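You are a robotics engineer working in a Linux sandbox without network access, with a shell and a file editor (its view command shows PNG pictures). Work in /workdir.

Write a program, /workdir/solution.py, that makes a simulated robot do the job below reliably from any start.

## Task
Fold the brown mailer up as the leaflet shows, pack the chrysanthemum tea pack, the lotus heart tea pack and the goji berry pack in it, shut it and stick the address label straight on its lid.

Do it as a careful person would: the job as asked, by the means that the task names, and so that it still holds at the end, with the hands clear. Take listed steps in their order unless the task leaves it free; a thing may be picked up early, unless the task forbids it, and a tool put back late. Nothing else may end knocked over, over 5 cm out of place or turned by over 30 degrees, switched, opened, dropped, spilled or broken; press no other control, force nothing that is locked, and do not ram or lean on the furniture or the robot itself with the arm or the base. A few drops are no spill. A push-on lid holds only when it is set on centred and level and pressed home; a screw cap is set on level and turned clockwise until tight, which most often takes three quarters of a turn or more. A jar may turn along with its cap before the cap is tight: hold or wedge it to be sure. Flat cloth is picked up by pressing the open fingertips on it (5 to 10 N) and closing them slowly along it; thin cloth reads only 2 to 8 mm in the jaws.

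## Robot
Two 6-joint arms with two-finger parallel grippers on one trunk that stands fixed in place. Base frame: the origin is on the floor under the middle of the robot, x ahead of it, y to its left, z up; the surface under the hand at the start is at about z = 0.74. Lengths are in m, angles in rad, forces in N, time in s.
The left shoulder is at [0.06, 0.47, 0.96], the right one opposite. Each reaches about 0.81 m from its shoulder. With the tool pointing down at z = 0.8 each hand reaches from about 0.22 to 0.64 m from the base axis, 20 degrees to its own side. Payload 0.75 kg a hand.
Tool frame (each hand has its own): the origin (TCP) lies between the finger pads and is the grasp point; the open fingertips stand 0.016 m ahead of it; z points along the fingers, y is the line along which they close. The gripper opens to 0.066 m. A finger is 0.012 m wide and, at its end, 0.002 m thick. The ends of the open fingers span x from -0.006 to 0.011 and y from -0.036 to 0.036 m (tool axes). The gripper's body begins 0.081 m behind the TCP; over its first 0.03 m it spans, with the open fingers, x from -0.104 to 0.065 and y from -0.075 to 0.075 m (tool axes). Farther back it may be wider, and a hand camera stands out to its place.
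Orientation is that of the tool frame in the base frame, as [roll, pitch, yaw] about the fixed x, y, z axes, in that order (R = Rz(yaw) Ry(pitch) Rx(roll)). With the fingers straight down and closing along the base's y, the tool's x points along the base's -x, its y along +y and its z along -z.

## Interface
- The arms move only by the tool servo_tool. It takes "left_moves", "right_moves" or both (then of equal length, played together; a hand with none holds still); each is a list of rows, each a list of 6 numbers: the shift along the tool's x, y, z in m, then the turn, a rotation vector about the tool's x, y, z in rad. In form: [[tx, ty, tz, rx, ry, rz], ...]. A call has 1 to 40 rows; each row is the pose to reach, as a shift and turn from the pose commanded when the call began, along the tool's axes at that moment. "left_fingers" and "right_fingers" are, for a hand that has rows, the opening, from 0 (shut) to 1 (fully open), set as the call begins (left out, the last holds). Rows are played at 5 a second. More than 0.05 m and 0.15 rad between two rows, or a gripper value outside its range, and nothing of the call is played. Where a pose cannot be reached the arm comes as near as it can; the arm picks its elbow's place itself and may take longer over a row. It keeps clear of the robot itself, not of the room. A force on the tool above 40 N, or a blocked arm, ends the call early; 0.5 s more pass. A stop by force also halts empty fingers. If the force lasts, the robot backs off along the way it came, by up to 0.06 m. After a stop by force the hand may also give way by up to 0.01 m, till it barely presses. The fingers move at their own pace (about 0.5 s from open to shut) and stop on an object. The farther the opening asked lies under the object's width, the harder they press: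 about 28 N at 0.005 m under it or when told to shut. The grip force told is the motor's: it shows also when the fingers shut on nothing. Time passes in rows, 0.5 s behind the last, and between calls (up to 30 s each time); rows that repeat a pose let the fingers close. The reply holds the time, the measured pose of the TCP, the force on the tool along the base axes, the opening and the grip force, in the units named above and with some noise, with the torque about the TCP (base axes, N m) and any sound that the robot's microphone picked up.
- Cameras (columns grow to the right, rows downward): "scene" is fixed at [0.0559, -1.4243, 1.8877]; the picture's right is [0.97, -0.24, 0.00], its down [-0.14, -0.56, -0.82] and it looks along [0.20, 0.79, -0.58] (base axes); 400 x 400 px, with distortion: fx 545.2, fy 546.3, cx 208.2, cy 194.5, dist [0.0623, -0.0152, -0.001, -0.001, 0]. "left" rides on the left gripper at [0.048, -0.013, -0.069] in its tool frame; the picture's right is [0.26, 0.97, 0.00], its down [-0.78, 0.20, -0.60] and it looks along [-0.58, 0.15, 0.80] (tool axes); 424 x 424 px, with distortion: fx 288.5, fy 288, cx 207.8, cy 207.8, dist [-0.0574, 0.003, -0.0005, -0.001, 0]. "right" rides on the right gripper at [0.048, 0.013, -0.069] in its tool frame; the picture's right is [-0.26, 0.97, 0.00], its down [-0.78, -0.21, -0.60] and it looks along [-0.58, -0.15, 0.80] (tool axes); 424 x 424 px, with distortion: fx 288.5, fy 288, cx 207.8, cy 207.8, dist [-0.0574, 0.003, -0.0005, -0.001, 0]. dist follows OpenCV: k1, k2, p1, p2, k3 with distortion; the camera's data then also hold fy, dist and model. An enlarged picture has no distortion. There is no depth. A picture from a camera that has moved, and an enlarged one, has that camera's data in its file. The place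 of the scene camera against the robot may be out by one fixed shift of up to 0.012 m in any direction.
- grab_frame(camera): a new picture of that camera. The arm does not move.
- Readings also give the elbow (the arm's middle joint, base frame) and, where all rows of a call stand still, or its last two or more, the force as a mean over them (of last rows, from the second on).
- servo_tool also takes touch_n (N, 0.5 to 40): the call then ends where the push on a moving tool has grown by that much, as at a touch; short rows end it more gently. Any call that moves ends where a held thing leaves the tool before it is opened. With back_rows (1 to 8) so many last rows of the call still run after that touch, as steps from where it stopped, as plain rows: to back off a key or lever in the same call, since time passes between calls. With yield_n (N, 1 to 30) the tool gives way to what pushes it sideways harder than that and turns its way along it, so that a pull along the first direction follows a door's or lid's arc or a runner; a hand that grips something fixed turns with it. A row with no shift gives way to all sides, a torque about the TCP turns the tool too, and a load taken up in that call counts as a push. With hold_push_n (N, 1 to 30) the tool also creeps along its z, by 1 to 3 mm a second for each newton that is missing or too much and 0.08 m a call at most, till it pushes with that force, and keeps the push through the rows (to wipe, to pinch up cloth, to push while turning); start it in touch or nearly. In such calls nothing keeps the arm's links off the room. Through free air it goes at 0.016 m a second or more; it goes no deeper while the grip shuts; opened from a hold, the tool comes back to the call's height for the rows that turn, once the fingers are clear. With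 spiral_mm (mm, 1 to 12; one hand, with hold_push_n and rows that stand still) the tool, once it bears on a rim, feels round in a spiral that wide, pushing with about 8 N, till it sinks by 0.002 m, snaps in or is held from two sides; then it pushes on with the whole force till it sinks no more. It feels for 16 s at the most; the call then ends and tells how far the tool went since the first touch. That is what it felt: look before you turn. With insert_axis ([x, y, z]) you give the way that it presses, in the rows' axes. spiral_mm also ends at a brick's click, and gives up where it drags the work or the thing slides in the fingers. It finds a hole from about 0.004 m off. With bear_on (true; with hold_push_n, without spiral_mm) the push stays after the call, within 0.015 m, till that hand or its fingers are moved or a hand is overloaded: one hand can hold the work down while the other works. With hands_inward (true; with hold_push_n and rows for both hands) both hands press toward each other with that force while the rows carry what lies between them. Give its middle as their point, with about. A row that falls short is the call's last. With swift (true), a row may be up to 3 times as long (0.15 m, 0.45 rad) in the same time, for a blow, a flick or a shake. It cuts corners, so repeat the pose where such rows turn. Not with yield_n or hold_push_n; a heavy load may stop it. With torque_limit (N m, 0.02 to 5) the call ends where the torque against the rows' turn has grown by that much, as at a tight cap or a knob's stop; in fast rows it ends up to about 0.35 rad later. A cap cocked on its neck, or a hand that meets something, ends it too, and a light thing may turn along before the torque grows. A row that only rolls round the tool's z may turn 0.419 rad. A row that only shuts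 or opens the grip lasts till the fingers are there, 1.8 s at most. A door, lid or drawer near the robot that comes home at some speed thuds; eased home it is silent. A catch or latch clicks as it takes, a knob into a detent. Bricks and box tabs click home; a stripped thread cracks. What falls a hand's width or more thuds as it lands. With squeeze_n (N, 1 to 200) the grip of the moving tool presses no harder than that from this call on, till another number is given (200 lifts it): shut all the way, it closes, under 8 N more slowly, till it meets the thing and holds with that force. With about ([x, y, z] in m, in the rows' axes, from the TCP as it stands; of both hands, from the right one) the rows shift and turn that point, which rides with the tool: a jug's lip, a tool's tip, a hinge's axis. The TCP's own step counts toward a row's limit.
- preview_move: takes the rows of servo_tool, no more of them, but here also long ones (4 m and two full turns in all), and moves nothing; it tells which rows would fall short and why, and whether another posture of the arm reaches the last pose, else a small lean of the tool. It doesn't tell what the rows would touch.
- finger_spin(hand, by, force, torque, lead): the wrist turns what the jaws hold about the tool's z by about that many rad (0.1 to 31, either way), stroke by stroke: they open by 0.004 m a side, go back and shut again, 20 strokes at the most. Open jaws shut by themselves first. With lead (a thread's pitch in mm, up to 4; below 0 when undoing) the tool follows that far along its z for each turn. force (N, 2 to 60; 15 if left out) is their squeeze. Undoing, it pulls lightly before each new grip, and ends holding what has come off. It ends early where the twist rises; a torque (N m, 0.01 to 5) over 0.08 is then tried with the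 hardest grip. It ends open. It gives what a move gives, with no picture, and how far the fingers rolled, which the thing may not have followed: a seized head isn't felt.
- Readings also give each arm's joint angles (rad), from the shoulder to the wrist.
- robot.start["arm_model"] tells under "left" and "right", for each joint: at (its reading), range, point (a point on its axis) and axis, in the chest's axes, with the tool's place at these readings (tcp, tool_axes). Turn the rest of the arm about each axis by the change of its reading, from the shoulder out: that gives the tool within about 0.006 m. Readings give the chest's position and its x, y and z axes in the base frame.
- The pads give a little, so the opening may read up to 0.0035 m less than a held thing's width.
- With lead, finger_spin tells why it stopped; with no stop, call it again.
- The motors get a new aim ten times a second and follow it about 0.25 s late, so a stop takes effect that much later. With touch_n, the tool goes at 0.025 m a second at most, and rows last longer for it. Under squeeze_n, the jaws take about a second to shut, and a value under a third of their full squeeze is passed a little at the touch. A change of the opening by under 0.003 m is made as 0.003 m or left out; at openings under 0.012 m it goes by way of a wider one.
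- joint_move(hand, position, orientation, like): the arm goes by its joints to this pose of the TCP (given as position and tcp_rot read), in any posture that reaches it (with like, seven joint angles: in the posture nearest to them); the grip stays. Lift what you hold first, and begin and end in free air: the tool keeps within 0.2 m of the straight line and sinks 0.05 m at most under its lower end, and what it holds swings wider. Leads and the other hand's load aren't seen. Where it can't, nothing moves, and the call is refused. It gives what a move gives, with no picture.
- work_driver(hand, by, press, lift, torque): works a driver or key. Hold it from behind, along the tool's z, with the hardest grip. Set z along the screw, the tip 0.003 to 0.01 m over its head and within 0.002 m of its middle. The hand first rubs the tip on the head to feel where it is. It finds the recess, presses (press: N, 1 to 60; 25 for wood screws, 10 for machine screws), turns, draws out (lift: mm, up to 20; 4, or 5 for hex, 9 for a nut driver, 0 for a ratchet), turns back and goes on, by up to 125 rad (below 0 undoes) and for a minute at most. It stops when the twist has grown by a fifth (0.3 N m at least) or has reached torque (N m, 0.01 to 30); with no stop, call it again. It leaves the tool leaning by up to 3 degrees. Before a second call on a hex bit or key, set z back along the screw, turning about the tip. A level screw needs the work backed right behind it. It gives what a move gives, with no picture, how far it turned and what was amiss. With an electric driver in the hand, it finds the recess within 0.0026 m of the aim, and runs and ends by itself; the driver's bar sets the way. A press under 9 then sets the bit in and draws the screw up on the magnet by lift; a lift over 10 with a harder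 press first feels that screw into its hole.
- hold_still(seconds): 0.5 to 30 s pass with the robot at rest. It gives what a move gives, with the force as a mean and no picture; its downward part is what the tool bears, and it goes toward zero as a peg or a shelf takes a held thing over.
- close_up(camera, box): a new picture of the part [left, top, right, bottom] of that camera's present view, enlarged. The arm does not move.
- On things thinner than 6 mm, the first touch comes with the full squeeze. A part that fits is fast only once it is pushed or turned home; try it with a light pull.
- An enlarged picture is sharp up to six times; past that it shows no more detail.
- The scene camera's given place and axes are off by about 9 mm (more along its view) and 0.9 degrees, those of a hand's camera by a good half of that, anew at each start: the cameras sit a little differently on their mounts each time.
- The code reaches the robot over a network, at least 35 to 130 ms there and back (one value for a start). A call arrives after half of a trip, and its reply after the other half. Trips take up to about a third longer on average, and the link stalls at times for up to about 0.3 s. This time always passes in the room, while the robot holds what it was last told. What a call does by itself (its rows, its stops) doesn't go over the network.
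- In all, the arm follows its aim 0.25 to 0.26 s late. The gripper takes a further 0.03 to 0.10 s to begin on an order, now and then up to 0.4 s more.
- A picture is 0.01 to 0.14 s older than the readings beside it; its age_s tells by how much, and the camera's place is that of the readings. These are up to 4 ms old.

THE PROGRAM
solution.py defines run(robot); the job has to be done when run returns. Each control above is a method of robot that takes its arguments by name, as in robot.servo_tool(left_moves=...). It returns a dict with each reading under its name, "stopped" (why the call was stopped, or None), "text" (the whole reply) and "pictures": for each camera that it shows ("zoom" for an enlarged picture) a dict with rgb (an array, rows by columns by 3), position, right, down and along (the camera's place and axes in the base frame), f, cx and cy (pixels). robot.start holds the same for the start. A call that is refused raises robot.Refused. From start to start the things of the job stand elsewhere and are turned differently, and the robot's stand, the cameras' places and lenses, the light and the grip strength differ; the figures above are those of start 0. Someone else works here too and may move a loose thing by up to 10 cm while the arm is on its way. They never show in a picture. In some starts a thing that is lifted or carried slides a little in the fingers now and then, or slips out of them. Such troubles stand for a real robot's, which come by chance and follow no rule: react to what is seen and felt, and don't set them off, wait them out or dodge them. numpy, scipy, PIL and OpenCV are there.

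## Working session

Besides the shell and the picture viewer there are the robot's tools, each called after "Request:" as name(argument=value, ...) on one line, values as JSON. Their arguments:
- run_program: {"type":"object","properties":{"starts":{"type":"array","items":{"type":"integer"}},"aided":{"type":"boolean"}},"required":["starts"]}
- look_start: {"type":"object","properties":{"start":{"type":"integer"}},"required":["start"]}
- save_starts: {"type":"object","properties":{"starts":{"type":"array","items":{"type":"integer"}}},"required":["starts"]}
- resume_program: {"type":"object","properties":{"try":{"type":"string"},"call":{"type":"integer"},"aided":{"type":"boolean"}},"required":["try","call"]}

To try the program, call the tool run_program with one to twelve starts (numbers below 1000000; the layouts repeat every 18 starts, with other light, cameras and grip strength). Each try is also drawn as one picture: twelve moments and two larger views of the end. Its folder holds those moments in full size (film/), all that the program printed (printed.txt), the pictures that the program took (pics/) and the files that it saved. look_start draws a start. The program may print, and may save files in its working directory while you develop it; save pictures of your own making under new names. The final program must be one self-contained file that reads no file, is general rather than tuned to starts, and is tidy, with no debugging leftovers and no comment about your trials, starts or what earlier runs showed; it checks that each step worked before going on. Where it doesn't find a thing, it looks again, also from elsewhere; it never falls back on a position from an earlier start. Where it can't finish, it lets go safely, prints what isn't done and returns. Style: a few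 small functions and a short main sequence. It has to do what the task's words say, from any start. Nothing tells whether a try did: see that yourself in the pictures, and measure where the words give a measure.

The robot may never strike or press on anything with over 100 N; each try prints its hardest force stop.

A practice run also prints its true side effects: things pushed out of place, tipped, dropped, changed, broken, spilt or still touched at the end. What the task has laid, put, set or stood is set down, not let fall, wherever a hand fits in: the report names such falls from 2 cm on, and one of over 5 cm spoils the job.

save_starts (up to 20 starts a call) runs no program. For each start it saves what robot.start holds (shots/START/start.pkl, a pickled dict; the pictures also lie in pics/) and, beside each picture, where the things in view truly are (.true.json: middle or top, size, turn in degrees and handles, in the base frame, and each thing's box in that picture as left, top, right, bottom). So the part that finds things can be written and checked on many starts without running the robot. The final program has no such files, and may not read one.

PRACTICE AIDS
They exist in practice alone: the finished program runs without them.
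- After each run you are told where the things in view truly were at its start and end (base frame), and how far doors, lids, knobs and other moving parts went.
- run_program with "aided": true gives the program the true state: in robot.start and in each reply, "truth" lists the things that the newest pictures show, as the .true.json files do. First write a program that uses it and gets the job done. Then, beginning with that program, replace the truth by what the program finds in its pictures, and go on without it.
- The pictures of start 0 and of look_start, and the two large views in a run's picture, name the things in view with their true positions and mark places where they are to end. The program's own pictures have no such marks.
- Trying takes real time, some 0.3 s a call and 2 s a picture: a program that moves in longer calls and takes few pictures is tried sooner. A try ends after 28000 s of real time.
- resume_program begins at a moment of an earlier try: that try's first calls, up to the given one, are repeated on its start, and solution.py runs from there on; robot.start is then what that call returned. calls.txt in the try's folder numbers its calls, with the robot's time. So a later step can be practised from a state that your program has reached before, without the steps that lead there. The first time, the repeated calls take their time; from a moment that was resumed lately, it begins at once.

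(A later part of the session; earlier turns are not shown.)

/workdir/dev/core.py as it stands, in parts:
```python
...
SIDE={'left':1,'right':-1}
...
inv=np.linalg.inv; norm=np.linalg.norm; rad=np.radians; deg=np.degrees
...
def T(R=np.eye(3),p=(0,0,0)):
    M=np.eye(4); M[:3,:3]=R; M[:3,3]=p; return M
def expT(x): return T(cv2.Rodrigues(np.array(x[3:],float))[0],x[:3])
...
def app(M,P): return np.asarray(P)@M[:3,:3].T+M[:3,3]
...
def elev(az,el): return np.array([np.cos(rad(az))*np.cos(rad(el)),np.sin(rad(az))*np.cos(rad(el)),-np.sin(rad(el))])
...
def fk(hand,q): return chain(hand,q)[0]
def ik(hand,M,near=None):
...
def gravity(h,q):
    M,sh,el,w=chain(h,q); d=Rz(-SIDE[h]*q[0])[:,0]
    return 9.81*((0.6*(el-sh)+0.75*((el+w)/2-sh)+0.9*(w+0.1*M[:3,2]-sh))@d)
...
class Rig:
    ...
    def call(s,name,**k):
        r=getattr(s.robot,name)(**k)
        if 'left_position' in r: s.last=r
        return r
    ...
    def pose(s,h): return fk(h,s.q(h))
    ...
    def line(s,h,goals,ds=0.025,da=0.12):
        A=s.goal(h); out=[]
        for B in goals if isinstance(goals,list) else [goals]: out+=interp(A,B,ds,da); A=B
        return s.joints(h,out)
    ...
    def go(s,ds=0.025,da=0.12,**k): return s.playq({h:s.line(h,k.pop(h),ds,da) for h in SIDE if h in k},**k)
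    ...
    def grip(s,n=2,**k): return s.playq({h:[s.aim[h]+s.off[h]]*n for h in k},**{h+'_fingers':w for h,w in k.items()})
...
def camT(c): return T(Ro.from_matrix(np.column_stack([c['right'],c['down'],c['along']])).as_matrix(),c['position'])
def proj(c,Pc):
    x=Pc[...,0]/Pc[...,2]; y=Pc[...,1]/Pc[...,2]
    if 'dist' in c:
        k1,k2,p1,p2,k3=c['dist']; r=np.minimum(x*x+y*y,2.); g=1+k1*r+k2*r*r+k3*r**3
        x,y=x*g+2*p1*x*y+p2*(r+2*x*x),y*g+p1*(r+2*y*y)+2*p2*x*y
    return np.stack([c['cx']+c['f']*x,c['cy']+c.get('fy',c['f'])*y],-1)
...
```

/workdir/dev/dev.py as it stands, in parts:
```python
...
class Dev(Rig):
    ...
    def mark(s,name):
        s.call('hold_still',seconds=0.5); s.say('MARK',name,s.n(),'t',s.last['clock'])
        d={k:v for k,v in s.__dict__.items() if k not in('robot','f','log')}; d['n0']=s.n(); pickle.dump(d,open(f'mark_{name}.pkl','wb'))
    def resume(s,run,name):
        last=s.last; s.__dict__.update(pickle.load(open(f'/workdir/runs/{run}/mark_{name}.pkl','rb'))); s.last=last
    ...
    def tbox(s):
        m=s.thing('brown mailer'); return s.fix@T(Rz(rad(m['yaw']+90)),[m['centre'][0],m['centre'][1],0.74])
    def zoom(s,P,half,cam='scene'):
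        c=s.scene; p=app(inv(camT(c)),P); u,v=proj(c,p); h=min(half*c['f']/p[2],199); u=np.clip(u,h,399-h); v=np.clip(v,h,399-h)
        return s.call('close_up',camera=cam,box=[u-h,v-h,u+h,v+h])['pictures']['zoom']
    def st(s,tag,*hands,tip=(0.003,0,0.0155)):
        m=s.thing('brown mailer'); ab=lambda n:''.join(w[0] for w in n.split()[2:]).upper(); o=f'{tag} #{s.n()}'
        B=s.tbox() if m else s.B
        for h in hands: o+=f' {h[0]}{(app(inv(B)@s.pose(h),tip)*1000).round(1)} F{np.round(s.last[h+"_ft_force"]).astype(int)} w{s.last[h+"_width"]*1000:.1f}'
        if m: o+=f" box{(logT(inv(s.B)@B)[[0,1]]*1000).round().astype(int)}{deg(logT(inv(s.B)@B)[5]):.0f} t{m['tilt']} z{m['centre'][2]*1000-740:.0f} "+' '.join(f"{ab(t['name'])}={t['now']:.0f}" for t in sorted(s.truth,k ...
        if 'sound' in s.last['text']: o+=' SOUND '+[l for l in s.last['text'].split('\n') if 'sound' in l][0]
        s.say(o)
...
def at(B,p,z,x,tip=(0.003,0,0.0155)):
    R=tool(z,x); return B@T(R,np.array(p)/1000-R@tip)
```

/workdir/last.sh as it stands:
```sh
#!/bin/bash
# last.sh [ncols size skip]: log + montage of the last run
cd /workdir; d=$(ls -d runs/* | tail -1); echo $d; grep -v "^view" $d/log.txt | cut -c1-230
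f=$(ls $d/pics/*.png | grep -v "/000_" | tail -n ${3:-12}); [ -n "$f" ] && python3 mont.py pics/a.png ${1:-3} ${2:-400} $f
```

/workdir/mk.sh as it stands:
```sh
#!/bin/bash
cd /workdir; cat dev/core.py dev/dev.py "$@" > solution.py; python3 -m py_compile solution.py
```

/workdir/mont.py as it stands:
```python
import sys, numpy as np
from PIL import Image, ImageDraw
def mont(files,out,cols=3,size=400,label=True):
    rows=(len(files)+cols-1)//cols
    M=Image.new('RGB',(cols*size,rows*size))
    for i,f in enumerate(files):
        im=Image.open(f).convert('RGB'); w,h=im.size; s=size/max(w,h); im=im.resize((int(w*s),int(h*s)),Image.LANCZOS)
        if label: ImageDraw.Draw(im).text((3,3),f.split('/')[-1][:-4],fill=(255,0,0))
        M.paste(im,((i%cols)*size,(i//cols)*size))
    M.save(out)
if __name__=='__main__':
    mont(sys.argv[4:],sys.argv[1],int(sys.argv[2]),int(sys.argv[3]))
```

```bash
cd /workdir; for s in 3 21 39; do echo == $s; grep -v "^view" runs/010_start$s/log.txt | cut -c1-260; done; python3 mont.py pics/a.png 4 400 $(for s in 3 21; do ls runs/010_start$s/pics/*.png | tail -4; done)
```

```text
== 3
left clock: 0.8
left_position: [0.3438, 0.2393, 1.0464]
left_tcp_rot: [3.131, -0.011, 3.142]
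left_ft_force: [0.1, -0.4, 1.8]
left_moment: [-0.01, 0.0, -0.01]
left_width: 0.066
left_gripper_force: 0.0
left_joint angles: [0.684, 0.031, 0.0, 1.58, -0.002, 1.546, 0.682]
left_elbow: [0.113, 0.4261, 1.258]
right_position: [0.2768, -0.0855, 1.0628]
right_tcp_rot: [-3.128, -0.009, -3.14]
right_ft_force: [-2.9, -3.4, -2.7]
right_moment: [0.07, -0.07, -0.05]
right_width: 0.066
right_gripper_force: 0.1
right_joint angles: [1.056, 0.304, 0.0, 1.154, 0.002, 1.7, 1.056]
right_elbow: [0.1319, -0.3421, 1.2289]
chest position: [0.0001, 0.0, 0.9599]
chest axes: [[1.0, 0.0, 0.0], [0.0, 1.0, 0.0], [0.0, 0.0, 1.0]] [-0.406  0.196  0.497 -2.     0.    -0.   ]
right clock: 1.5
left_position: [0.3438, 0.2393, 1.0461]
left_tcp_rot: [3.131, -0.011, 3.142]
left_ft_force: [-0.4, 0.5, 2.1]
left_moment: [-0.01, -0.02, 0.02]
left_width: 0.066
left_gripper_force: 0.0
left_joint angles: [0.684, 0.031, 0.0, 1.58, -0.002, 1.546, 0.682]
left_elbow: [0.1139, 0.426, 1.2582]
right_position: [0.2767, -0.0847, 1.0609]
right_tcp_rot: [-3.126, -0.01, -3.14]
right_ft_force: [0.0, 1.1, 2.4]
right_moment: [0.07, 0.0, -0.01]
right_width: 0.066
right_gripper_force: 0.0
right_joint angles: [1.058, 0.307, 0.0, 1.154, 0.003, 1.7, 1.056]
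right_elbow: [0.1329, -0.3411, 1.2281]
chest position: [0.0001, 0.0, 0.9599]
chest axes: [[1.0, 0.0, 0.0], [0.0, 1.0, 0.0], [0.0, 0.0, 1.0]] [ 0.082  0.826  1.89   2.     1.    -0.015]
calib [ 4.  3.  3.  6.  2.  2.  4.  2.  5.  1.  5. 14.  1.  1.] {'left': array([-0.007,  0.004, -0.007, -0.009,  0.004,  0.018]), 'right': array([ 0.005,  0.003, -0.   ,  0.02 , -0.061, -0.006])} [0.006 0.004 0.    0.    0.    0.02 ]
MARK cal 27 t 24.1
low #29 r[  -2.1 -243.6    3.9] F[0 1 2] w30.0 box[0 0]0 t0 z1 
  trim ('l', array([-2. ,  3.4, -6.3]), array([ 0,  9,  5, -8, -3,  8])) ('r', array([-1.8, -2.3, -5.5]), array([-3, 15,  2, 10, -3, -8]))
  trim ('l', array([-1.2,  0.9, -4.3]), array([ 1,  8,  0, -2, -2,  0])) ('r', array([-1.2,  0.3, -0.3]), array([  4,   0,   0, -10,  -1,  13]))
  trim ('l', array([ 0.1,  0. , -0.5]), array([ 0,  1,  0,  2,  0, -5])) ('r', array([-0.9,  1.5,  0.7]), array([  4,  -2,   3,  16,  -1, -13]))
  trim ('r', array([-2.1, -0.1,  0.2]), array([ 1, -2,  2, -6,  6, -5]))
trim #33 r[  -2.  -240.2    8.2] F[-2 -2  2] w30.0 box[0 0]0 t0 z1 
down #34 l[ 0.9 41.1  3.4] F[-6 10 18] w0.0 box[ 3 -4]1 t0 z1 
down #34 r[  -7.4 -236.4    1.2] F[-2 -2  2] w30.0 box[ 3 -4]1 t0 z1 
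MARK down 36 t 36.4
v-236 z0 #37 r[  -7.7 -232.9    0.9] F[-3 -4  4] w30.1 box[ 3 -5]1 t0 z1 
v-232 z0 #38 r[  -7.5 -232.5    0.9] F[ -7 -12  16] w30.6 box[ 3 -5]1 t0 z1 
v-228 z0.5 #39 r[  -7.5 -232.     0.9] F[ -8 -19  18] w31.2 box[ 3 -5]1 t0 z1 
v-226 z3 #40 r[  -7.8 -230.9    2. ] F[ -4 -13  -1] w31.4 box[ 5 -3]1 t0 z1 
v-224 z7 #41 r[  -8.4 -231.3    2.3] F[  0 -10  -4] w31.4 box[ 5 -2]1 t0 z1 
v-221 z13 #42 r[  -8.6 -231.3    6.6] F[ -2 -13  -4] w31.5 box[5 0]1 t0 z1 ROW=2 RWT=1
v-216 z20 #43 r[  -5.4 -230.1   13.3] F[ -1 -12  -3] w31.6 box[6 3]0 t0 z1 RIW=6 RWT=5
v-205 #46 r[  -7.2 -227.9   24.4] F[ -3 -14   0] w31.5 box[ 7 13]0 t0 z1 RIW=11 RWT=10
v-190 #47 r[  -7.  -221.9   36.4] F[ -4 -17   4] w31.6 box[ 9 20]0 t0 z1 RIW=19 RWT=14
MARK up 50 t 45.1
== 21
left clock: 0.8
left_position: [0.405, 0.3147, 1.0072]
left_tcp_rot: [3.133, -0.012, -3.141]
left_ft_force: [0.1, 0.0, 1.3]
left_moment: [-0.02, 0.0, 0.01]
left_width: 0.0659
left_gripper_force: 0.0
left_joint angles: [0.424, 0.086, 0.0, 1.642, -0.002, 1.429, 0.422]
left_elbow: [0.1369, 0.435, 1.254]
right_position: [0.3476, -0.0645, 0.9743]
right_tcp_rot: [-3.131, -0.01, -3.14]
right_ft_force: [-1.0, -0.8, -0.3]
right_moment: [-0.02, -0.06, 0.01]
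right_width: 0.0659
right_gripper_force: 0.0
right_joint angles: [0.953, 0.518, 0.0, 1.108, 0.002, 1.529, 0.949]
right_elbow: [0.1758, -0.3068, 1.191]
chest position: [0.0001, -0.0, 0.96]
chest axes: [[1.0, 0.0, 0.0], [0.0, 1.0, 0.0], [0.0, 0.0, 1.0]] [-0.308  0.196  0.698 -3.     1.     0.007]
right clock: 1.7
left_position: [0.4049, 0.3147, 1.007]
left_tcp_rot: [3.133, -0.014, -3.141]
left_ft_force: [-0.1, 0.2, 1.9]
left_moment: [0.0, 0.0, 0.0]
left_width: 0.0659
left_gripper_force: 0.1
left_joint angles: [0.424, 0.086, 0.0, 1.642, -0.002, 1.429, 0.422]
left_elbow: [0.1369, 0.435, 1.254]
right_position: [0.3475, -0.0647, 0.9715]
right_tcp_rot: [-3.124, -0.014, -3.14]
right_ft_force: [0.0, 0.9, 2.6]
right_moment: [-0.02, 0.02, -0.01]
right_width: 0.0659
right_gripper_force: 0.0
right_joint angles: [0.953, 0.524, 0.0, 1.108, 0.002, 1.531, 0.951]
right_elbow: [0.1769, -0.3059, 1.19]
chest position: [0.0001, -0.0, 0.96]
chest axes: [[1.0, 0.0, 0.0], [0.0, 1.0, 0.0], [0.0, 0.0, 1.0]] [ 0.072 -0.17   2.803  7.     4.    -0.056]
calib [ 3.  3.  4.  5.  5.  1.  5.  4.  3.  3. 10. 36.  0.  0.] {'left': array([-0.007,  0.003, -0.006, -0.008,  0.005,  0.018]), 'right': array([ 0.006,  0.001,  0.   ,  0.02 , -0.062, -0.006])} [0.006 0.004 0.    0.    0.    0.021]
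MARK cal 27 t 27.8
low #29 r[  -2.4 -243.7    4.7] F[2 1 1] w65.9 box[0 0]0 t0 z1 
  trim ('l', array([-2.6,  3.8, -6.7]), array([ 0,  9,  8, -5, -3,  8])) ('r', array([-2.6, -1.5, -4.2]), array([ 1, 10,  3,  5, -2, -2]))
  trim ('l', array([-2.5,  0. , -3.4]), array([ 2,  8, -2,  2,  7,  0])) ('r', array([ 0.4,  1. , -1. ]), array([ 0,  4, -2,  8, -4, -9]))
  trim ('l', array([-2.4,  1.2, -1.5]), array([ -1,   1,   5,  10,   6, -10])) ('r', array([ 0.6, -0.5, -0.3]), array([-1,  1, -1, -6,  0,  2]))
  trim ('l', array([ 0.8, -0.3,  0.7]), array([  0,   0,  -4, -10,   3,   3]))
trim #33 r[   1.  -240.4    8. ] F[ 0 -1 -3] w65.9 box[0 0]0 t0 z1 
down #34 l[ 0.7 40.2  3.5] F[-5 10 16] w0.0 box[ 2 -4]1 t0 z1 
down #34 r[  -5.1 -235.7    1. ] F[ 0 -1  7] w65.9 box[ 2 -4]1 t0 z1 
MARK down 36 t 41.1
closed #37 r[  -2.9 -232.3    0.8] F[-2 -7  4] w33.9 box[5 3]0 t0 z1 
v-224 z4 #38 r[  -3.7 -232.5    0.6] F[ 1 -3 -2] w33.5 box[5 3]0 t0 z1 
v-222 z9 #39 r[  -4.2 -232.     5. ] F[ 0 -6 -3] w34.0 box[5 3]0 t0 z1 ROW=2
v-219 z15 #40 r[  -4.2 -231.7   10.4] F[  1 -10  -3] w34.2 box[5 3]0 t0 z1 RIW=2 ROW=2 RWT=2
v-215 z22 #41 r[  -4.2 -229.9   16.8] F[  0 -12  -1] w34.4 box[5 3]0 t0 z1 RIW=7 RWT=7
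v-205 #44 r[  -5.8 -228.3   25.4] F[  0 -12  -1] w34.4 box[ 6 11]0 t0 z1 RIW=11 RWT=11
v-190 #45 r[  -6.1 -222.    36.7] F[ -3 -16   4] w34.9 box[ 8 19]0 t0 z1 RIW=19 RWT=14
MARK up 48 t 49.9
== 39
left clock: 0.8
left_position: [0.3714, 0.1928, 1.0228]
left_tcp_rot: [3.131, -0.01, 3.14]
left_ft_force: [-0.5, 0.7, 0.3]
left_moment: [-0.05, -0.09, -0.02]
left_width: 0.0659
left_gripper_force: 0.0
left_joint angles: [0.728, 0.208, 0.0, 1.424, 0.0, 1.524, 0.726]
left_elbow: [0.1501, 0.3901, 1.2411]
right_position: [0.3412, -0.0936, 1.0269]
right_tcp_rot: [-3.129, -0.011, -3.14]
right_ft_force: [0.7, 1.8, 1.4]
right_moment: [-0.05, 0.02, 0.05]
right_width: 0.0659
right_gripper_force: 0.0
right_joint angles: [0.929, 0.407, 0.0, 1.114, 0.002, 1.637, 0.927]
right_elbow: [0.164, -0.331, 1.212]
chest position: [-0.0, -0.0001, 0.9599]
chest axes: [[1.0, 0.0, 0.0], [0.0, 1.0, 0.0], [0.0, 0.0, 1.0]] [-0.616 -0.414  1.691 -2.     1.     0.01 ]
right clock: 1.6
left_position: [0.3714, 0.1928, 1.0223]
left_tcp_rot: [3.131, -0.012, 3.14]
left_ft_force: [0.0, 0.6, 1.2]
left_moment: [-0.03, -0.03, 0.03]
left_width: 0.0659
left_gripper_force: 0.0
left_joint angles: [0.728, 0.209, 0.0, 1.424, 0.0, 1.524, 0.726]
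left_elbow: [0.1501, 0.3901, 1.2411]
right_position: [0.3418, -0.0929, 1.0242]
right_tcp_rot: [-3.126, -0.012, -3.14]
right_ft_force: [-0.3, 0.0, 0.4]
right_moment: [0.03, -0.05, -0.02]
right_width: 0.0659
right_gripper_force: 0.1
right_joint angles: [0.929, 0.414, 0.0, 1.114, 0.0, 1.635, 0.927]
right_elbow: [0.165, -0.3299, 1.211]
chest position: [-0.0, -0.0001, 0.9599]
chest axes: [[1.0, 0.0, 0.0], [0.0, 1.0, 0.0], [0.0, 0.0, 1.0]] [-0.631  0.733  2.684  3.     1.    -0.014]
calib [ 1.  3.  2.  5.  5.  1. 11.  5.  8.  2.  4. 23.  1.  0.] {'left': array([-0.006,  0.002, -0.005, -0.008,  0.004,  0.019]), 'right': array([ 0.006,  0.002, -0.   ,  0.019, -0.06 , -0.008])} [0.005 0.004 0.    0.    0.    0.022]
MARK cal 27 t 24.8
low #29 r[  -1.7 -241.4    6.3] F[-6 -3  7] w30.1 box[0 0]0 t0 z1 
  trim ('l', array([-1.8,  2.5, -5.3]), array([ 0,  8,  4, -1, -1,  2])) ('r', array([-0.3, -0.8, -1.6]), array([-2,  5, -2, -4,  0,  1]))
  trim ('l', array([ 0.2,  1.5, -3.9]), array([  0,   8,  -2, -10,  -2,   9])) ('r', array([-0.1, -0. , -0.7]), array([-2,  5, -3, -3,  5,  2]))
  trim ('l', array([ 0.1, -0.9, -0.7]), array([ 0,  4, -3,  8,  0, -5]))
trim #32 r[   0.1 -239.8    7.5] F[-2  0 -4] w30.1 box[0 0]0 t0 z1 
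down #33 l[-0.2 40.4  3.3] F[-5  6 12] w0.0 box[ 2 -4]1 t0 z1 
down #33 r[  -3.2 -235.9    4.4] F[-14  -8  20] w30.1 box[ 2 -4]1 t0 z1 
MARK down 35 t 36.6
v-236 z0 #36 r[  -2.5 -233.5    4.1] F[-16 -11  21] w30.1 box[ 3 -5]1 t0 z1 
v-232 z0 #37 r[  -1.6 -232.9    3.7] F[-20 -16  28] w30.1 box[ 3 -5]1 t0 z1 
STOP stopped in row 1 (right hand): the force on the tool passed its limit at 40 N (the readings are from after the stop); the commanded pose is now the measured one
v-228 z0.5 #38 r[  -1.2 -231.7    4.2] F[2 1 0] w30.1 box[ 4 -5]1 t0 z1 
v-226 z3 #39 r[  -0.7 -228.8    4.6] F[ -9 -12  15] w30.1 box[ 4 -5]1 t0 z1 
v-224 z7 #40 r[  -8.2 -221.4    7.4] F[-2 -1 -4] w30.1 box[ 4 -5]1 t0 z1 
v-221 z13 #41 r[  -7.4 -217.9   13.8] F[ 0 -1 -4] w30.1 box[ 4 -5]1 t0 z1 
v-216 z20 #42 r[  -8.1 -212.9   20.4] F[-2 -1 -3] w30.1 box[ 4 -5]1 t0 z1 
v-205 #45 r[  -9.4 -202.7   29.4] F[-1 -1 -3] w30.1 box[ 4 -5]1 t0 z2 
v-190 #46 r[  -9.8 -187.7   39.8] F[-1 -2 -3] w30.1 box[ 4 -5]1 t0 z2 
MARK up 49 t 45.6
```

View /workdir/pics/a.png

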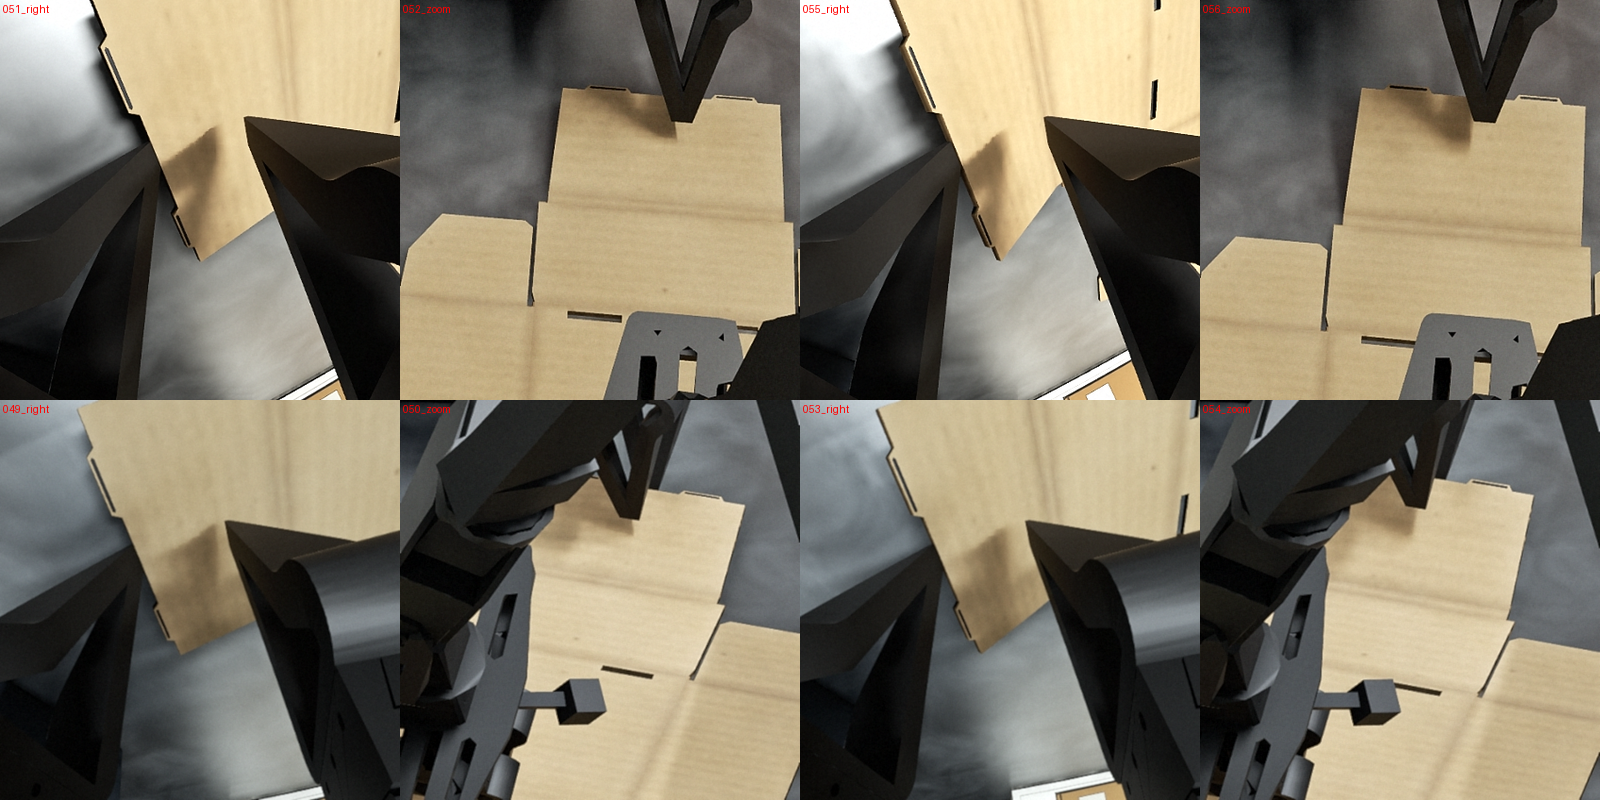

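```bash
cd /workdir; cat > dev/e8.py <<'E'
def main(g):
    g.resume('010_start3','up'); e=65; w=0.03
    def R(p,e=e,w=w): return at(g.tbox(),p,elev(90,e),[-1,0,0],(0.003,-w/2-0.001,0.0155))
    tip=(0.003,-w/2-0.001,0.0155); st=lambda t:g.st(t,'right',tip=tip)
    st('begin')
    B=g.tbox()
    def R(p,e=e,w=w): return at(B,p,elev(90,e),[-1,0,0],(0.003,-w/2-0.001,0.0155))
    for a in [45,60]:
        g.go(right=R([0,-167-60*np.cos(rad(a)),2+60*np.sin(rad(a))])); st(f'a{a}')
    g.go(right=R([0,-250,60])); st('off'); g.call('hold_still',seconds=3); st('wait')
    g.zoom(app(B,[0,-0.2,0]),0.1)
    g.grip(right=0); w=0; tip=(0.003,0,0.0155)
    R=lambda p,e=55:at(B,p,elev(90,e),[-1,0,0])
    g.go(right=R([0,-250,10])); st('low')
    for v,z in [(-220,10),(-200,15),(-185,25),(-170,35),(-150,40),(-130,45),(-110,45),(-98,45)]:
        g.go(right=R([0,v,z]),ds=0.01); st(f'v{v}')
    g.zoom(app(B,[0,-0.1,0.05]),0.15)
    g.go(right=R([0,-250,60])); st('off'); g.call('hold_still',seconds=3); st('wait')
    g.zoom(app(B,[0,-0.1,0.05]),0.15);  g.call('hold_still',seconds=20); st('wait20'); g.mark('x')
E
./mk.sh dev/e8.py
```

```text
(no output)
```

Request:
resume_program(try="010_start3", call=50, aided=true)

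```text
start 3: the program ran to its end; ended at 90 s after 21 calls; force stops 0; side effects: tp box is still touched; picture: runs/011_start3/film.png
truly, at the start (base frame, m): brown mailer middle [0.328, -0.001, 0.741], turned -94.0 degrees; chrysanthemum tea pack middle [0.521, 0.203, 0.756], turned -4.0 degrees; brown mailer inside top [0.332, -0.001, 0.743], turned -94.0 degrees; lotus heart tea pack middle [0.532, 0.29, 0.756], turned -11.0 degrees; goji berry pack middle [0.543, 0.378, 0.756], turned -5.0 degrees; address label middle [0.382, -0.39, 0.815], turned -79.0 degrees; brown mailer left inner wall middle [0.34, 0.201, 0.742], turned to -0.0 degrees (shut 90.0, open 0.0); brown mailer left wall top middle [0.338, 0.165, 0.742], turned to -0.0 degrees (shut 90.0, open 0.0); brown mailer left outer wall middle [0.336, 0.13, 0.741], turned to 0.0 degrees (shut 90.0, open 0.0); brown mailer right front ear middle [0.23, -0.117, 0.741], turned to -0.0 degrees (shut 90.0, open 0.0); brown mailer right outer wall middle [0.32, -0.132, 0.741], turned to 0.0 degrees (shut 90.0, open 0.0); brown mailer front wall middle [0.237, 0.005, 0.741], turned to 0.0 degrees (shut 90.0, open 0.0); brown mailer right wall top middle [0.318, -0.168, 0.741], turned to -0.0 degrees (shut 90.0, open 0.0); brown mailer left back ear middle [0.425, 0.114, 0.741], turned to 0.0 degrees (shut 90.0, open 0.0); brown mailer left front ear middle [0.245, 0.125, 0.741], turned to -0.0 degrees (shut 90.0, open 0.0); brown mailer right inner wall middle [0.316, -0.203, 0.741], turned to -0.0 degrees (shut 90.0, open 0.0)
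truly, at the end (base frame, m): brown mailer middle [0.347, 0.043, 0.741], turned -93.0 degrees; chrysanthemum tea pack middle [0.528, 0.226, 0.756], turned -4.0 degrees; brown mailer inside top [0.351, 0.042, 0.743], turned -93.0 degrees; lotus heart tea pack middle [0.539, 0.313, 0.756], turned -11.0 degrees; goji berry pack middle [0.549, 0.401, 0.756], turned -5.0 degrees; address label middle [0.382, -0.39, 0.815], turned -79.0 degrees; brown mailer front wall middle [0.256, 0.048, 0.742], turned to 0.0 degrees (shut 90.0, open 0.0); brown mailer back wall middle [0.438, 0.037, 0.741], turned to -0.0 degrees (shut 90.0, open 0.0); brown mailer right inner wall middle [0.336, -0.141, 0.771], turned to 62.4 degrees (shut 90.0, open 0.0); brown mailer left outer wall middle [0.354, 0.173, 0.742], turned to 0.0 degrees (shut 90.0, open 0.0); brown mailer right outer wall middle [0.339, -0.088, 0.742], turned to 0.5 degrees (shut 90.0, open 0.0); brown mailer right wall top middle [0.337, -0.124, 0.742], turned to 1.3 degrees (shut 90.0, open 0.0); brown mailer left front ear middle [0.264, 0.169, 0.742], turned to 0.0 degrees (shut 90.0, open 0.0); brown mailer left back ear middle [0.444, 0.158, 0.742], turned to 1.0 degrees (shut 90.0, open 0.0); brown mailer right front ear middle [0.25, -0.073, 0.742], turned to 0.0 degrees (shut 90.0, open 0.0); brown mailer right back ear middle [0.43, -0.084, 0.742], turned to 0.1 degrees (shut 90.0, open 0.0)
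truly, parts that move: brown mailer left inner wall turns from 90 (shut) to 0 (open) degrees: -0 at the start, -0 to -0 on the way, -0 at the end; brown mailer left wall top turns from 90 (shut) to 0 (open) degrees: -0 at the start, -0 to -0 on the way, -0 at the end; brown mailer left outer wall turns from 90 (shut) to 0 (open) degrees: 0 at the start, 0 to 0 on the way, 0 at the end; brown mailer right front ear turns from 90 (shut) to 0 (open) degrees: -0 at the start, -0 to -0 on the way, 0 at the end; brown mailer right outer wall turns from 90 (shut) to 0 (open) degrees: 0 at the start, 0 to 10.4 on the way, 0.5 at the end; brown mailer front wall turns from 90 (shut) to 0 (open) degrees: 0 at the start, 0 to 0 on the way, 0 at the end; brown mailer right wall top turns from 90 (shut) to 0 (open) degrees: -0 at the start, -0.3 to 13.5 on the way, 1.3 at the end; brown mailer left back ear turns from 90 (shut) to 0 (open) degrees: 0 at the start, 0 to 1 on the way, 1 at the end
```

```bash
cd /workdir; ./last.sh 3 500 3
```

```text
runs/011_start3
begin #50 r[  -7.  -221.1   36.9] F[ -4 -17   5] w31.7 box[ 9 20]0 t0 z1 RIW=20 RWT=13
a45 #51 r[  -4.4 -218.1   42.6] F[-6 -9  3] w30.8 box[10 22]0 t0 z1 RIW=26 RWT=14
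a60 #52 r[  -7.3 -205.    54.1] F[-8 -9  6] w30.6 box[11 22]1 t0 z1 RIW=46 RWT=9
off #53 r[  -7.1 -249.8   60.2] F[ 3  3 -3] w30.0 box[11 22]1 t0 z1 RIW=19
wait #54 r[  -7.7 -251.2   60.4] F[ 4  3 -2] w30.0 box[11 22]1 t0 z1 RIW=19
low #57 r[  -6.8 -251.    11.4] F[2 1 1] w0.0 box[11 22]1 t0 z1 RIW=19
v-220 #58 r[  -6.4 -227.8    7.8] F[ -5 -11   6] w0.0 box[11 21]1 t0 z1 RIW=17
v-200 #59 r[  -5.6 -227.5   10.1] F[ -7 -20   7] w0.0 box[14 32]1 t0 z1 RIW=19
v-185 #60 r[  -5.  -222.6   22.3] F[ -5 -21   8] w0.0 box[15 44]1 t0 z1 LBE=1 RIW=31
v-170 #61 r[  -9.7 -199.8   35.9] F[ 0 -4 -1] w0.0 box[16 46]1 t0 z1 LBE=1 RIW=47 RWT=11
v-150 #62 r[ -10.  -179.4   38.8] F[-3 -6  2] w0.0 box[16 46]1 t0 z1 LBE=1 RIW=56 ROW=7 RWT=12
v-130 #63 r[  -8.9 -160.1   42.7] F[-4 -6  2] w0.0 box[16 46]1 t0 z1 LBE=1 RIW=88 ROW=8 RWT=13
v-110 #64 r[  -9.  -141.2   43.2] F[-4 -6  2] w0.0 box[16 46]1 t0 z1 LBE=1 RIW=114 ROW=10 RWT=12
v-98 #65 r[  -9.7 -129.1   43.7] F[-4 -6  2] w0.0 box[16 46]1 t0 z1 LBE=1 RIW=125 ROW=8 RWT=11
off #67 r[ -12.6 -274.1   59.7] F[ 3  3 -4] w0.0 box[16 46]1 t0 z1 LBE=1 RIW=62 RWT=1
wait #68 r[ -13.7 -273.6   60. ] F[ 4  2 -3] w0.0 box[16 45]1 t0 z1 LBE=1 RIW=62 RWT=1
wait20 #70 r[ -14.1 -274.6   61.5] F[ 0  1 -3] w0.0 box[16 45]1 t0 z1 LBE=1 RIW=62 RWT=1
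MARK x 71 t 89.6
```

```bash
cd /workdir
cat > dev/an11.py <<'E'
import sys,pickle; sys.path.insert(0,'/workdir/dev')
from core import *
np.set_printoptions(precision=2,suppress=True,linewidth=200)
def jac(h,q):
    M=fk(h,q); J=[]
    for d in np.eye(6):
        N=fk(h,q+1e-6*d); J.append(np.r_[N[:3,3]-M[:3,3],Ro.from_matrix(N[:3,:3]@M[:3,:3].T).as_rotvec()]/1e-6)
    return np.array(J).T
for run in ['010_start3','010_start21','010_start39']:
  L=pickle.load(open(f'/workdir/runs/{run}/log.pkl','rb')); cmd={}; D={h:[] for h in SIDE}
  for name,k,r in L:
    if name=='joint_move': cmd[k['hand']]=T(Ro.from_euler('xyz',k['orientation']).as_matrix(),k['position'])
    if name=='servo_tool':
        if r['stopped']: break
        for h in SIDE:
            if h+'_moves' in k: cmd[h]=cmd[h]@expT(k[h+'_moves'][-1])
    if name in('servo_tool','hold_still'):
        for h in SIDE:
            if h not in cmd: continue
            q=np.delete(r[h+'_joint angles'],2); qc=ik(h,cmd[h],q); w=np.r_[r[h+'_ft_force'],r[h+'_moment']]
            if abs(q[4])>0.25: D[h].append(np.r_[(qc-q)*1000,-jac(h,q).T@w,gravity(h,q)])
  for h in SIDE:
    A=np.array(D[h]); o=''
    for j in range(6):
        X=np.c_[A[:,j]/1000,np.ones(len(A))]
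        if j in(1,2): X=np.c_[X,A[:,12]]
        c=np.linalg.lstsq(X,A[:,6+j],rcond=None)[0]; o+=f' | {c} rms{np.std(A[:,6+j]-X@c):.2f}'
    print(run,h,len(A),o)
  if run=='010_start3': print(np.array(D['right']))
E
python3 dev/an11.py
```

```text
010_start3 left 31  | [38.58 -0.07] rms0.51 | [79.21 -0.26  0.34] rms1.95 | [72.58  1.23 -0.11] rms0.65 | [4.41 0.05] rms0.18 | [34.74 -0.53] rms0.73 | [-0.23 -0.  ] rms0.03
010_start3 right 31  | [118.85   0.03] rms0.65 | [45.2   2.16 -0.27] rms0.90 | [188.39  -3.34   0.63] rms0.79 | [-24.52   0.46] rms0.57 | [17.    0.04] rms0.81 | [-1.13 -0.01] rms0.04
[[ -7.09 -43.23  10.49   9.53  -3.    -4.5    0.55   0.07   1.74  -0.12   1.18  -0.05   6.5 ]
 [ -3.09 -40.23   5.49   2.53  -1.    -1.5    0.5   -0.05   1.83  -0.09   1.27  -0.03   6.48]
 [ -8.78  10.34  -4.62  10.82   1.84 -10.81   0.12   0.53   0.8   -0.27   0.17  -0.02   7.  ]
 [ -4.78   8.34  -7.62   7.82   1.84  -7.81   0.1    0.78   0.82  -0.34   0.02   0.01   7.  ]
 [  3.35  -6.17 -17.67   0.16   6.42  -7.9   -0.68  -0.61  -1.95   0.37  -1.16  -0.02   8.34]
 [  3.35  -6.17 -16.67   2.16   4.42  -4.9   -0.49  -0.08  -1.38   0.18  -1.01  -0.04   8.34]
 [  2.68 -38.09  19.31  14.79 -14.34   1.01   0.36  -0.04   1.13  -0.25   0.52   0.02   3.52]
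 [  4.68 -31.09   8.31   8.79  -4.34   3.01   0.6   -0.09   1.35  -0.28   0.74   0.01   3.47]
 [  4.44  -2.47 -18.1   -3.39   0.65   8.07  -0.19  -0.76  -2.49   0.06  -1.32   0.02   6.67]
 [  4.44  -2.47 -16.1   -3.39   0.65   8.07   0.12   0.09  -1.89   0.1   -1.24  -0.01   6.67]
 [  7.58 -37.25   3.67  -9.85   3.83   0.47  -0.23   0.06   1.74   0.38   0.9   -0.08   6.  ]
 [  4.58 -35.25   0.67  -2.85   3.83  -0.53  -0.68  -0.59   1.36   0.19   1.18  -0.01   5.98]
 [  4.58 -35.25   0.67  -2.85   3.83  -0.53  -0.44  -0.1    1.53   0.27   0.97  -0.02   5.98]
 [ -0.73 -32.73   4.52   3.63  -6.49  10.11   0.35   0.07   1.5   -0.1    0.79   0.03   4.55]
 [  3.27  -2.41   8.96  23.38  -8.16 -18.47  -0.28   0.62   0.4   -0.11  -0.24   0.01   5.58]
 [  3.27 -32.     7.35   7.    -5.35  -5.25   0.47  -0.43   1.21  -0.14   0.74  -0.     5.59]
 [  0.9  -31.38   5.39  14.05   2.84 -14.16   0.35  -0.85   0.42  -0.01   0.57  -0.     5.56]
 [ -1.14 -31.04   4.07  -4.75   4.23   2.52   0.05  -0.41   1.27  -0.17   0.67   0.03   5.56]
 [ -0.88  -1.31 -10.04   3.38  -1.6    4.05  -0.09   0.12  -0.87   0.13  -0.39   0.     5.55]
 [ -0.88   1.51 -10.45   2.88  -3.46  -8.14  -0.12   0.16  -1.     0.19  -0.46   0.03   5.62]
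 [ -0.88   1.51 -10.45   2.88  -2.46  -6.14  -0.34  -0.06  -1.03   0.17  -0.56   0.03   5.62]
 [  2.55   3.13 -12.98   3.1   -4.4   -3.21   0.21   0.27  -1.72   0.32  -0.6   -0.01   5.64]
 [ 11.24   6.84 -20.68  -1.2   -2.25   4.48   1.42   2.67  -3.24   0.75  -1.11  -0.07   5.65]
 [ 18.78   8.97 -27.41   1.48  -2.25   5.87   2.86   2.3   -5.13   1.27  -0.91  -0.1    5.65]
 [ 17.   -27.49 -17.39  15.6    4.39  -3.53   2.34  -2.26  -4.67   1.23   0.28   0.02   5.71]
 [ 18.17 -38.48 -19.27  -1.19  14.72  16.75   2.64  -2.65  -3.37   1.08   0.96   0.04   5.71]
 [ 20.86 -42.6  -18.53   0.36  11.74  17.35   3.06  -2.85  -4.32   1.31   0.79   0.01   5.7 ]
 [ 23.47 -41.19 -23.02  -4.25  11.74  22.61   3.01  -2.42  -3.95   1.24   0.59  -0.03   5.68]
 [ 22.41 -37.84 -26.25  -9.67   9.37  23.6    3.04  -2.06  -4.67   1.4   -0.01  -0.05   5.71]
 [ 27.34 -30.75 -26.03   3.87   2.06  13.24   3.45  -0.79  -4.89   1.48  -0.74  -0.12   5.8 ]
 [ 27.34 -28.75 -24.03   6.87   0.06  13.24   3.44  -0.87  -5.03   1.52  -0.76  -0.11   5.8 ]]
010_start21 left 29  | [49.61 -0.03] rms0.48 | [100.25   0.08   0.3 ] rms1.64 | [165.39   0.97   0.  ] rms0.47 | [0.99 0.02] rms0.20 | [27.15 -0.38] rms0.74 | [ 0.11 -0.  ] rms0.03
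010_start21 right 29  | [113.71   0.18] rms0.65 | [57.33  3.18 -0.36] rms0.71 | [215.53  -1.07   0.36] rms0.67 | [23.85  0.22] rms0.51 | [67.74 -0.26] rms0.97 | [-0.01 -0.01] rms0.03
010_start39 left 22  | [28.61 -0.21] rms0.41 | [84.5   1.58  0.03] rms1.34 | [147.05   2.29  -0.22] rms0.49 | [-12.47   0.03] rms0.21 | [27.48 -0.3 ] rms0.80 | [ 0.01 -0.  ] rms0.03
010_start39 right 22  | [56.34  0.05] rms0.67 | [98.43  5.55 -0.56] rms1.33 | [217.36  -2.95   0.57] rms0.68 | [-2.43  0.04] rms0.28 | [-68.71   0.12] rms0.77 | [17.87  0.11] rms0.12
```

```bash
cd /workdir; cat dev/vis0.py | head -60; cat > dev/an12.py <<'E'
import sys,pickle,json; sys.path.insert(0,'/workdir/dev')
from core import *
ims=[]
for i in range(18):
    S=pickle.load(open(f'/workdir/shots/{i}/start.pkl','rb')); c=S['pictures']['scene']
    n=380; X,Y=np.meshgrid(np.linspace(1.0,0.0,n),np.linspace(0.7,-0.7,int(n*1.4)),indexing='ij')
    P=np.stack([X,Y,0*X+0.74],-1); p=proj(c,app(inv(camT(c)),P)).astype(np.float32)
    im=cv2.remap(c['rgb'],p[...,0],p[...,1],cv2.INTER_LINEAR)
    for x in np.arange(0.2,1,0.2): cv2.line(im,(0,int((1-x)*n)),(532,int((1-x)*n)),(0,255,255),1)
    cv2.line(im,(266,0),(266,n),(0,255,255),1); cv2.putText(im,str(i),(5,20),0,0.7,(255,0,0),2); ims.append(im)
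for k in range(2): cv2.imwrite(f'/workdir/pics/lay{k}.png',np.vstack([np.hstack(ims[k*9+j*3:k*9+j*3+3]) for j in range(3)])[...,::-1])
E
python3 dev/an12.py
```

```text
import sys; sys.path.insert(0,'/workdir/dev')
from lib import *
from PIL import Image
def camT(c): 
    R=np.column_stack([c['right'],c['down'],c['along']]); return T(Ro.from_matrix(R).as_matrix(),c['position'])
def proj(c,Pc):
    x=Pc[...,0]/Pc[...,2]; y=Pc[...,1]/Pc[...,2]
    if 'dist' in c:
        k1,k2,p1,p2,k3=c['dist']; r=np.minimum(x*x+y*y,2.); g=1+k1*r+k2*r*r+k3*r**3
        x,y=x*g+2*p1*x*y+p2*(r+2*x*x),y*g+p1*(r+2*y*y)+2*p2*x*y
    return np.stack([c['cx']+c['f']*x,c['cy']+c.get('fy',c['f'])*y],-1)
def app(M,P): return np.asarray(P)@M[:3,:3].T+M[:3,3]
def rectify(c,CB,lo,hi,res,z=0.003):
    u,v=np.meshgrid(np.arange(lo[0],hi[0],res),np.arange(hi[1],lo[1],-res))
    p=proj(c,app(CB,np.stack([u,v,np.full_like(u,z)],-1))).astype(np.float32)
    return cv2.remap(c['rgb'],p[...,0],p[...,1],cv2.INTER_CUBIC)
HALF=[(-113,0),(-115,6.5),(-119,10),(-124,11),(-124,95),(-122,96),(-120.3,124.3),(-106,150),(-66.5,150),(-62.6,146),None,
 (-60.4,152),(-60.4,163.4),None,(-56.3,165),(-53.3,233.5),(-43,233.5),None,(-19.3,233.5),(19.3,233.5),None,(43,233.5),(53.3,233.5),(56.3,165),None,(60.4,163.4),(60.4,152),None,
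 (62.6,146),(66.5,150),(106,150),(120.3,124.3),(121.7,102),None,(128.2,96.5),(131.7,105),(138,114),(148,124.3),(162,135),(174.6,142.8),(211.7,142.8),(232,87.6),None,(240,82.5),(275,82.5),(282.3,81),(290.4,75.8),(295,69),(297.3,60),(297.3,0),None,
 (18.5,89.2),(43.5,89.2),(43.5,94.2),(18.5,94.2),(18.5,89.2),None,(-43.5,89.2),(-18.5,89.2),(-18.5,94.2),(-43.5,94.2),(-43.5,89.2)]
def outline(step=4):
    P=[];N=[];K=[]
    for i,(a,b) in enumerate(zip(HALF,HALF[1:])):
        if a is None or b is None: continue
        a=np.array(a,float);b=np.array(b,float);L=np.linalg.norm(b-a);n=max(1,int(L/step)); d=(b-a)/L
        for t in (np.arange(n)+.5)/n:
            for s in (1,-1):
                p=a+t*(b-a); P.append([p[0]/1000,s*p[1]/1000,0.003]); N.append([-d[1],s*d[0],0]); K.append(i>=len(HALF)-11)
    return np.array(P),np.array(N),np.array(K)
OP,ON,OK=outline()
def samp(im,p): p=p.astype(np.float32); return cv2.remap(im,p[...,0],p[...,1],cv2.INTER_LINEAR,borderMode=cv2.BORDER_REPLICATE)
def expT(x): return T(Ro.from_rotvec(x[3:]).as_matrix(),x[:3])
def logT(M): return np.r_[M[:3,3],Ro.from_matrix(M[:3,:3]).as_rotvec()]
def feat(c):
    f=c['rgb'].astype(np.float32); return f[...,0]*0.7+f[...,1]*0.3-f[...,2], f.max(2)
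def fitcam(c,CB,sig=(0.01,)*3+(0.06,)*3,coarse=40,mask=None):
    F,V=feat(c); F=cv2.GaussianBlur(F,(0,0),0.7); H,W=F.shape; CB0=CB.copy(); sig=np.array(sig)
    def pts(CB):
        Pc=app(CB,OP); p=proj(c,Pc); t=proj(c,app(CB,OP+1e-4*np.cross(ON,[0,0,1])))-p; n=np.stack([-t[:,1],t[:,0]],1); n/=np.linalg.norm(n,axis=1)[:,None]+1e-12
        n*=np.sign(((proj(c,app(CB,OP+1e-4*ON))-p)*n).sum(1))[:,None]
        ok=(Pc[:,2]>0.03)&(np.abs(Pc[:,:2]/Pc[:,2:]).max(1)<1)&(p>3).all(1)&(p<W-4).all(1)
        return p,n,ok
    if coarse:
        G=cv2.GaussianBlur(F,(0,0),2.5); gx=cv2.Sobel(G,-1,1,0)/8; gy=cv2.Sobel(G,-1,0,1)/8; g=np.hypot(gx,gy); k=(cv2.erode(V,np.ones((9,9)))>25)/(g+2); gx*=k;gy*=k
        best=(-1,)
        d=np.stack(np.meshgrid(np.arange(-coarse,coarse+1,2),np.arange(-coarse,coarse+1,2)),-1).reshape(-1,2)
        for rz in np.arange(-0.09,0.091,0.03):
            M=T(Rz(rz))@CB; p,n,ok=pts(M); ok&=~OK
            if ok.sum()<10: continue
            q=p[ok][None]+d[:,None]; s=-(samp(gx,q)*n[ok,0]+samp(gy,q)*n[ok,1]).sum(1); i=s.argmax()
            if s[i]>best[0]: best=(s[i],T(Ry(d[i,0]/c['f']*0.85)@Rx(-d[i,1]/c['f']*0.85))@M)
        if best[0]>0: CB=best[1]
    for rng in [12,10,8,6,4,3,3,2.5,2.5]:
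        p,n,ok=pts(CB)
        if rng>4: ok&=~OK
        if ok.sum()<10: return None
        s=np.arange(-rng-1,rng+1.01,0.5); q=p[ok,None]+n[ok,None]*s[None,:,None]; f=samp(F,q); g=f[:,:-4]-f[:,4:]; s=s[2:-2]
        i=np.clip((g*np.exp(-0.3*(s/rng)**2)).argmax(1),1,len(s)-2); r=np.arange(len(i)); a,b_,d=g[r,i-1],g[r,i],g[r,i+1]
        off=s[i]+0.25*np.clip((a-d)/(a-2*b_+d-1e-6),-2,2); e=p[ok]+n[ok]*off[:,None]
        w=np.clip((b_-5)/10,0,1)*(samp(V,(e+n[ok]*7)[None])[0]>35)
```

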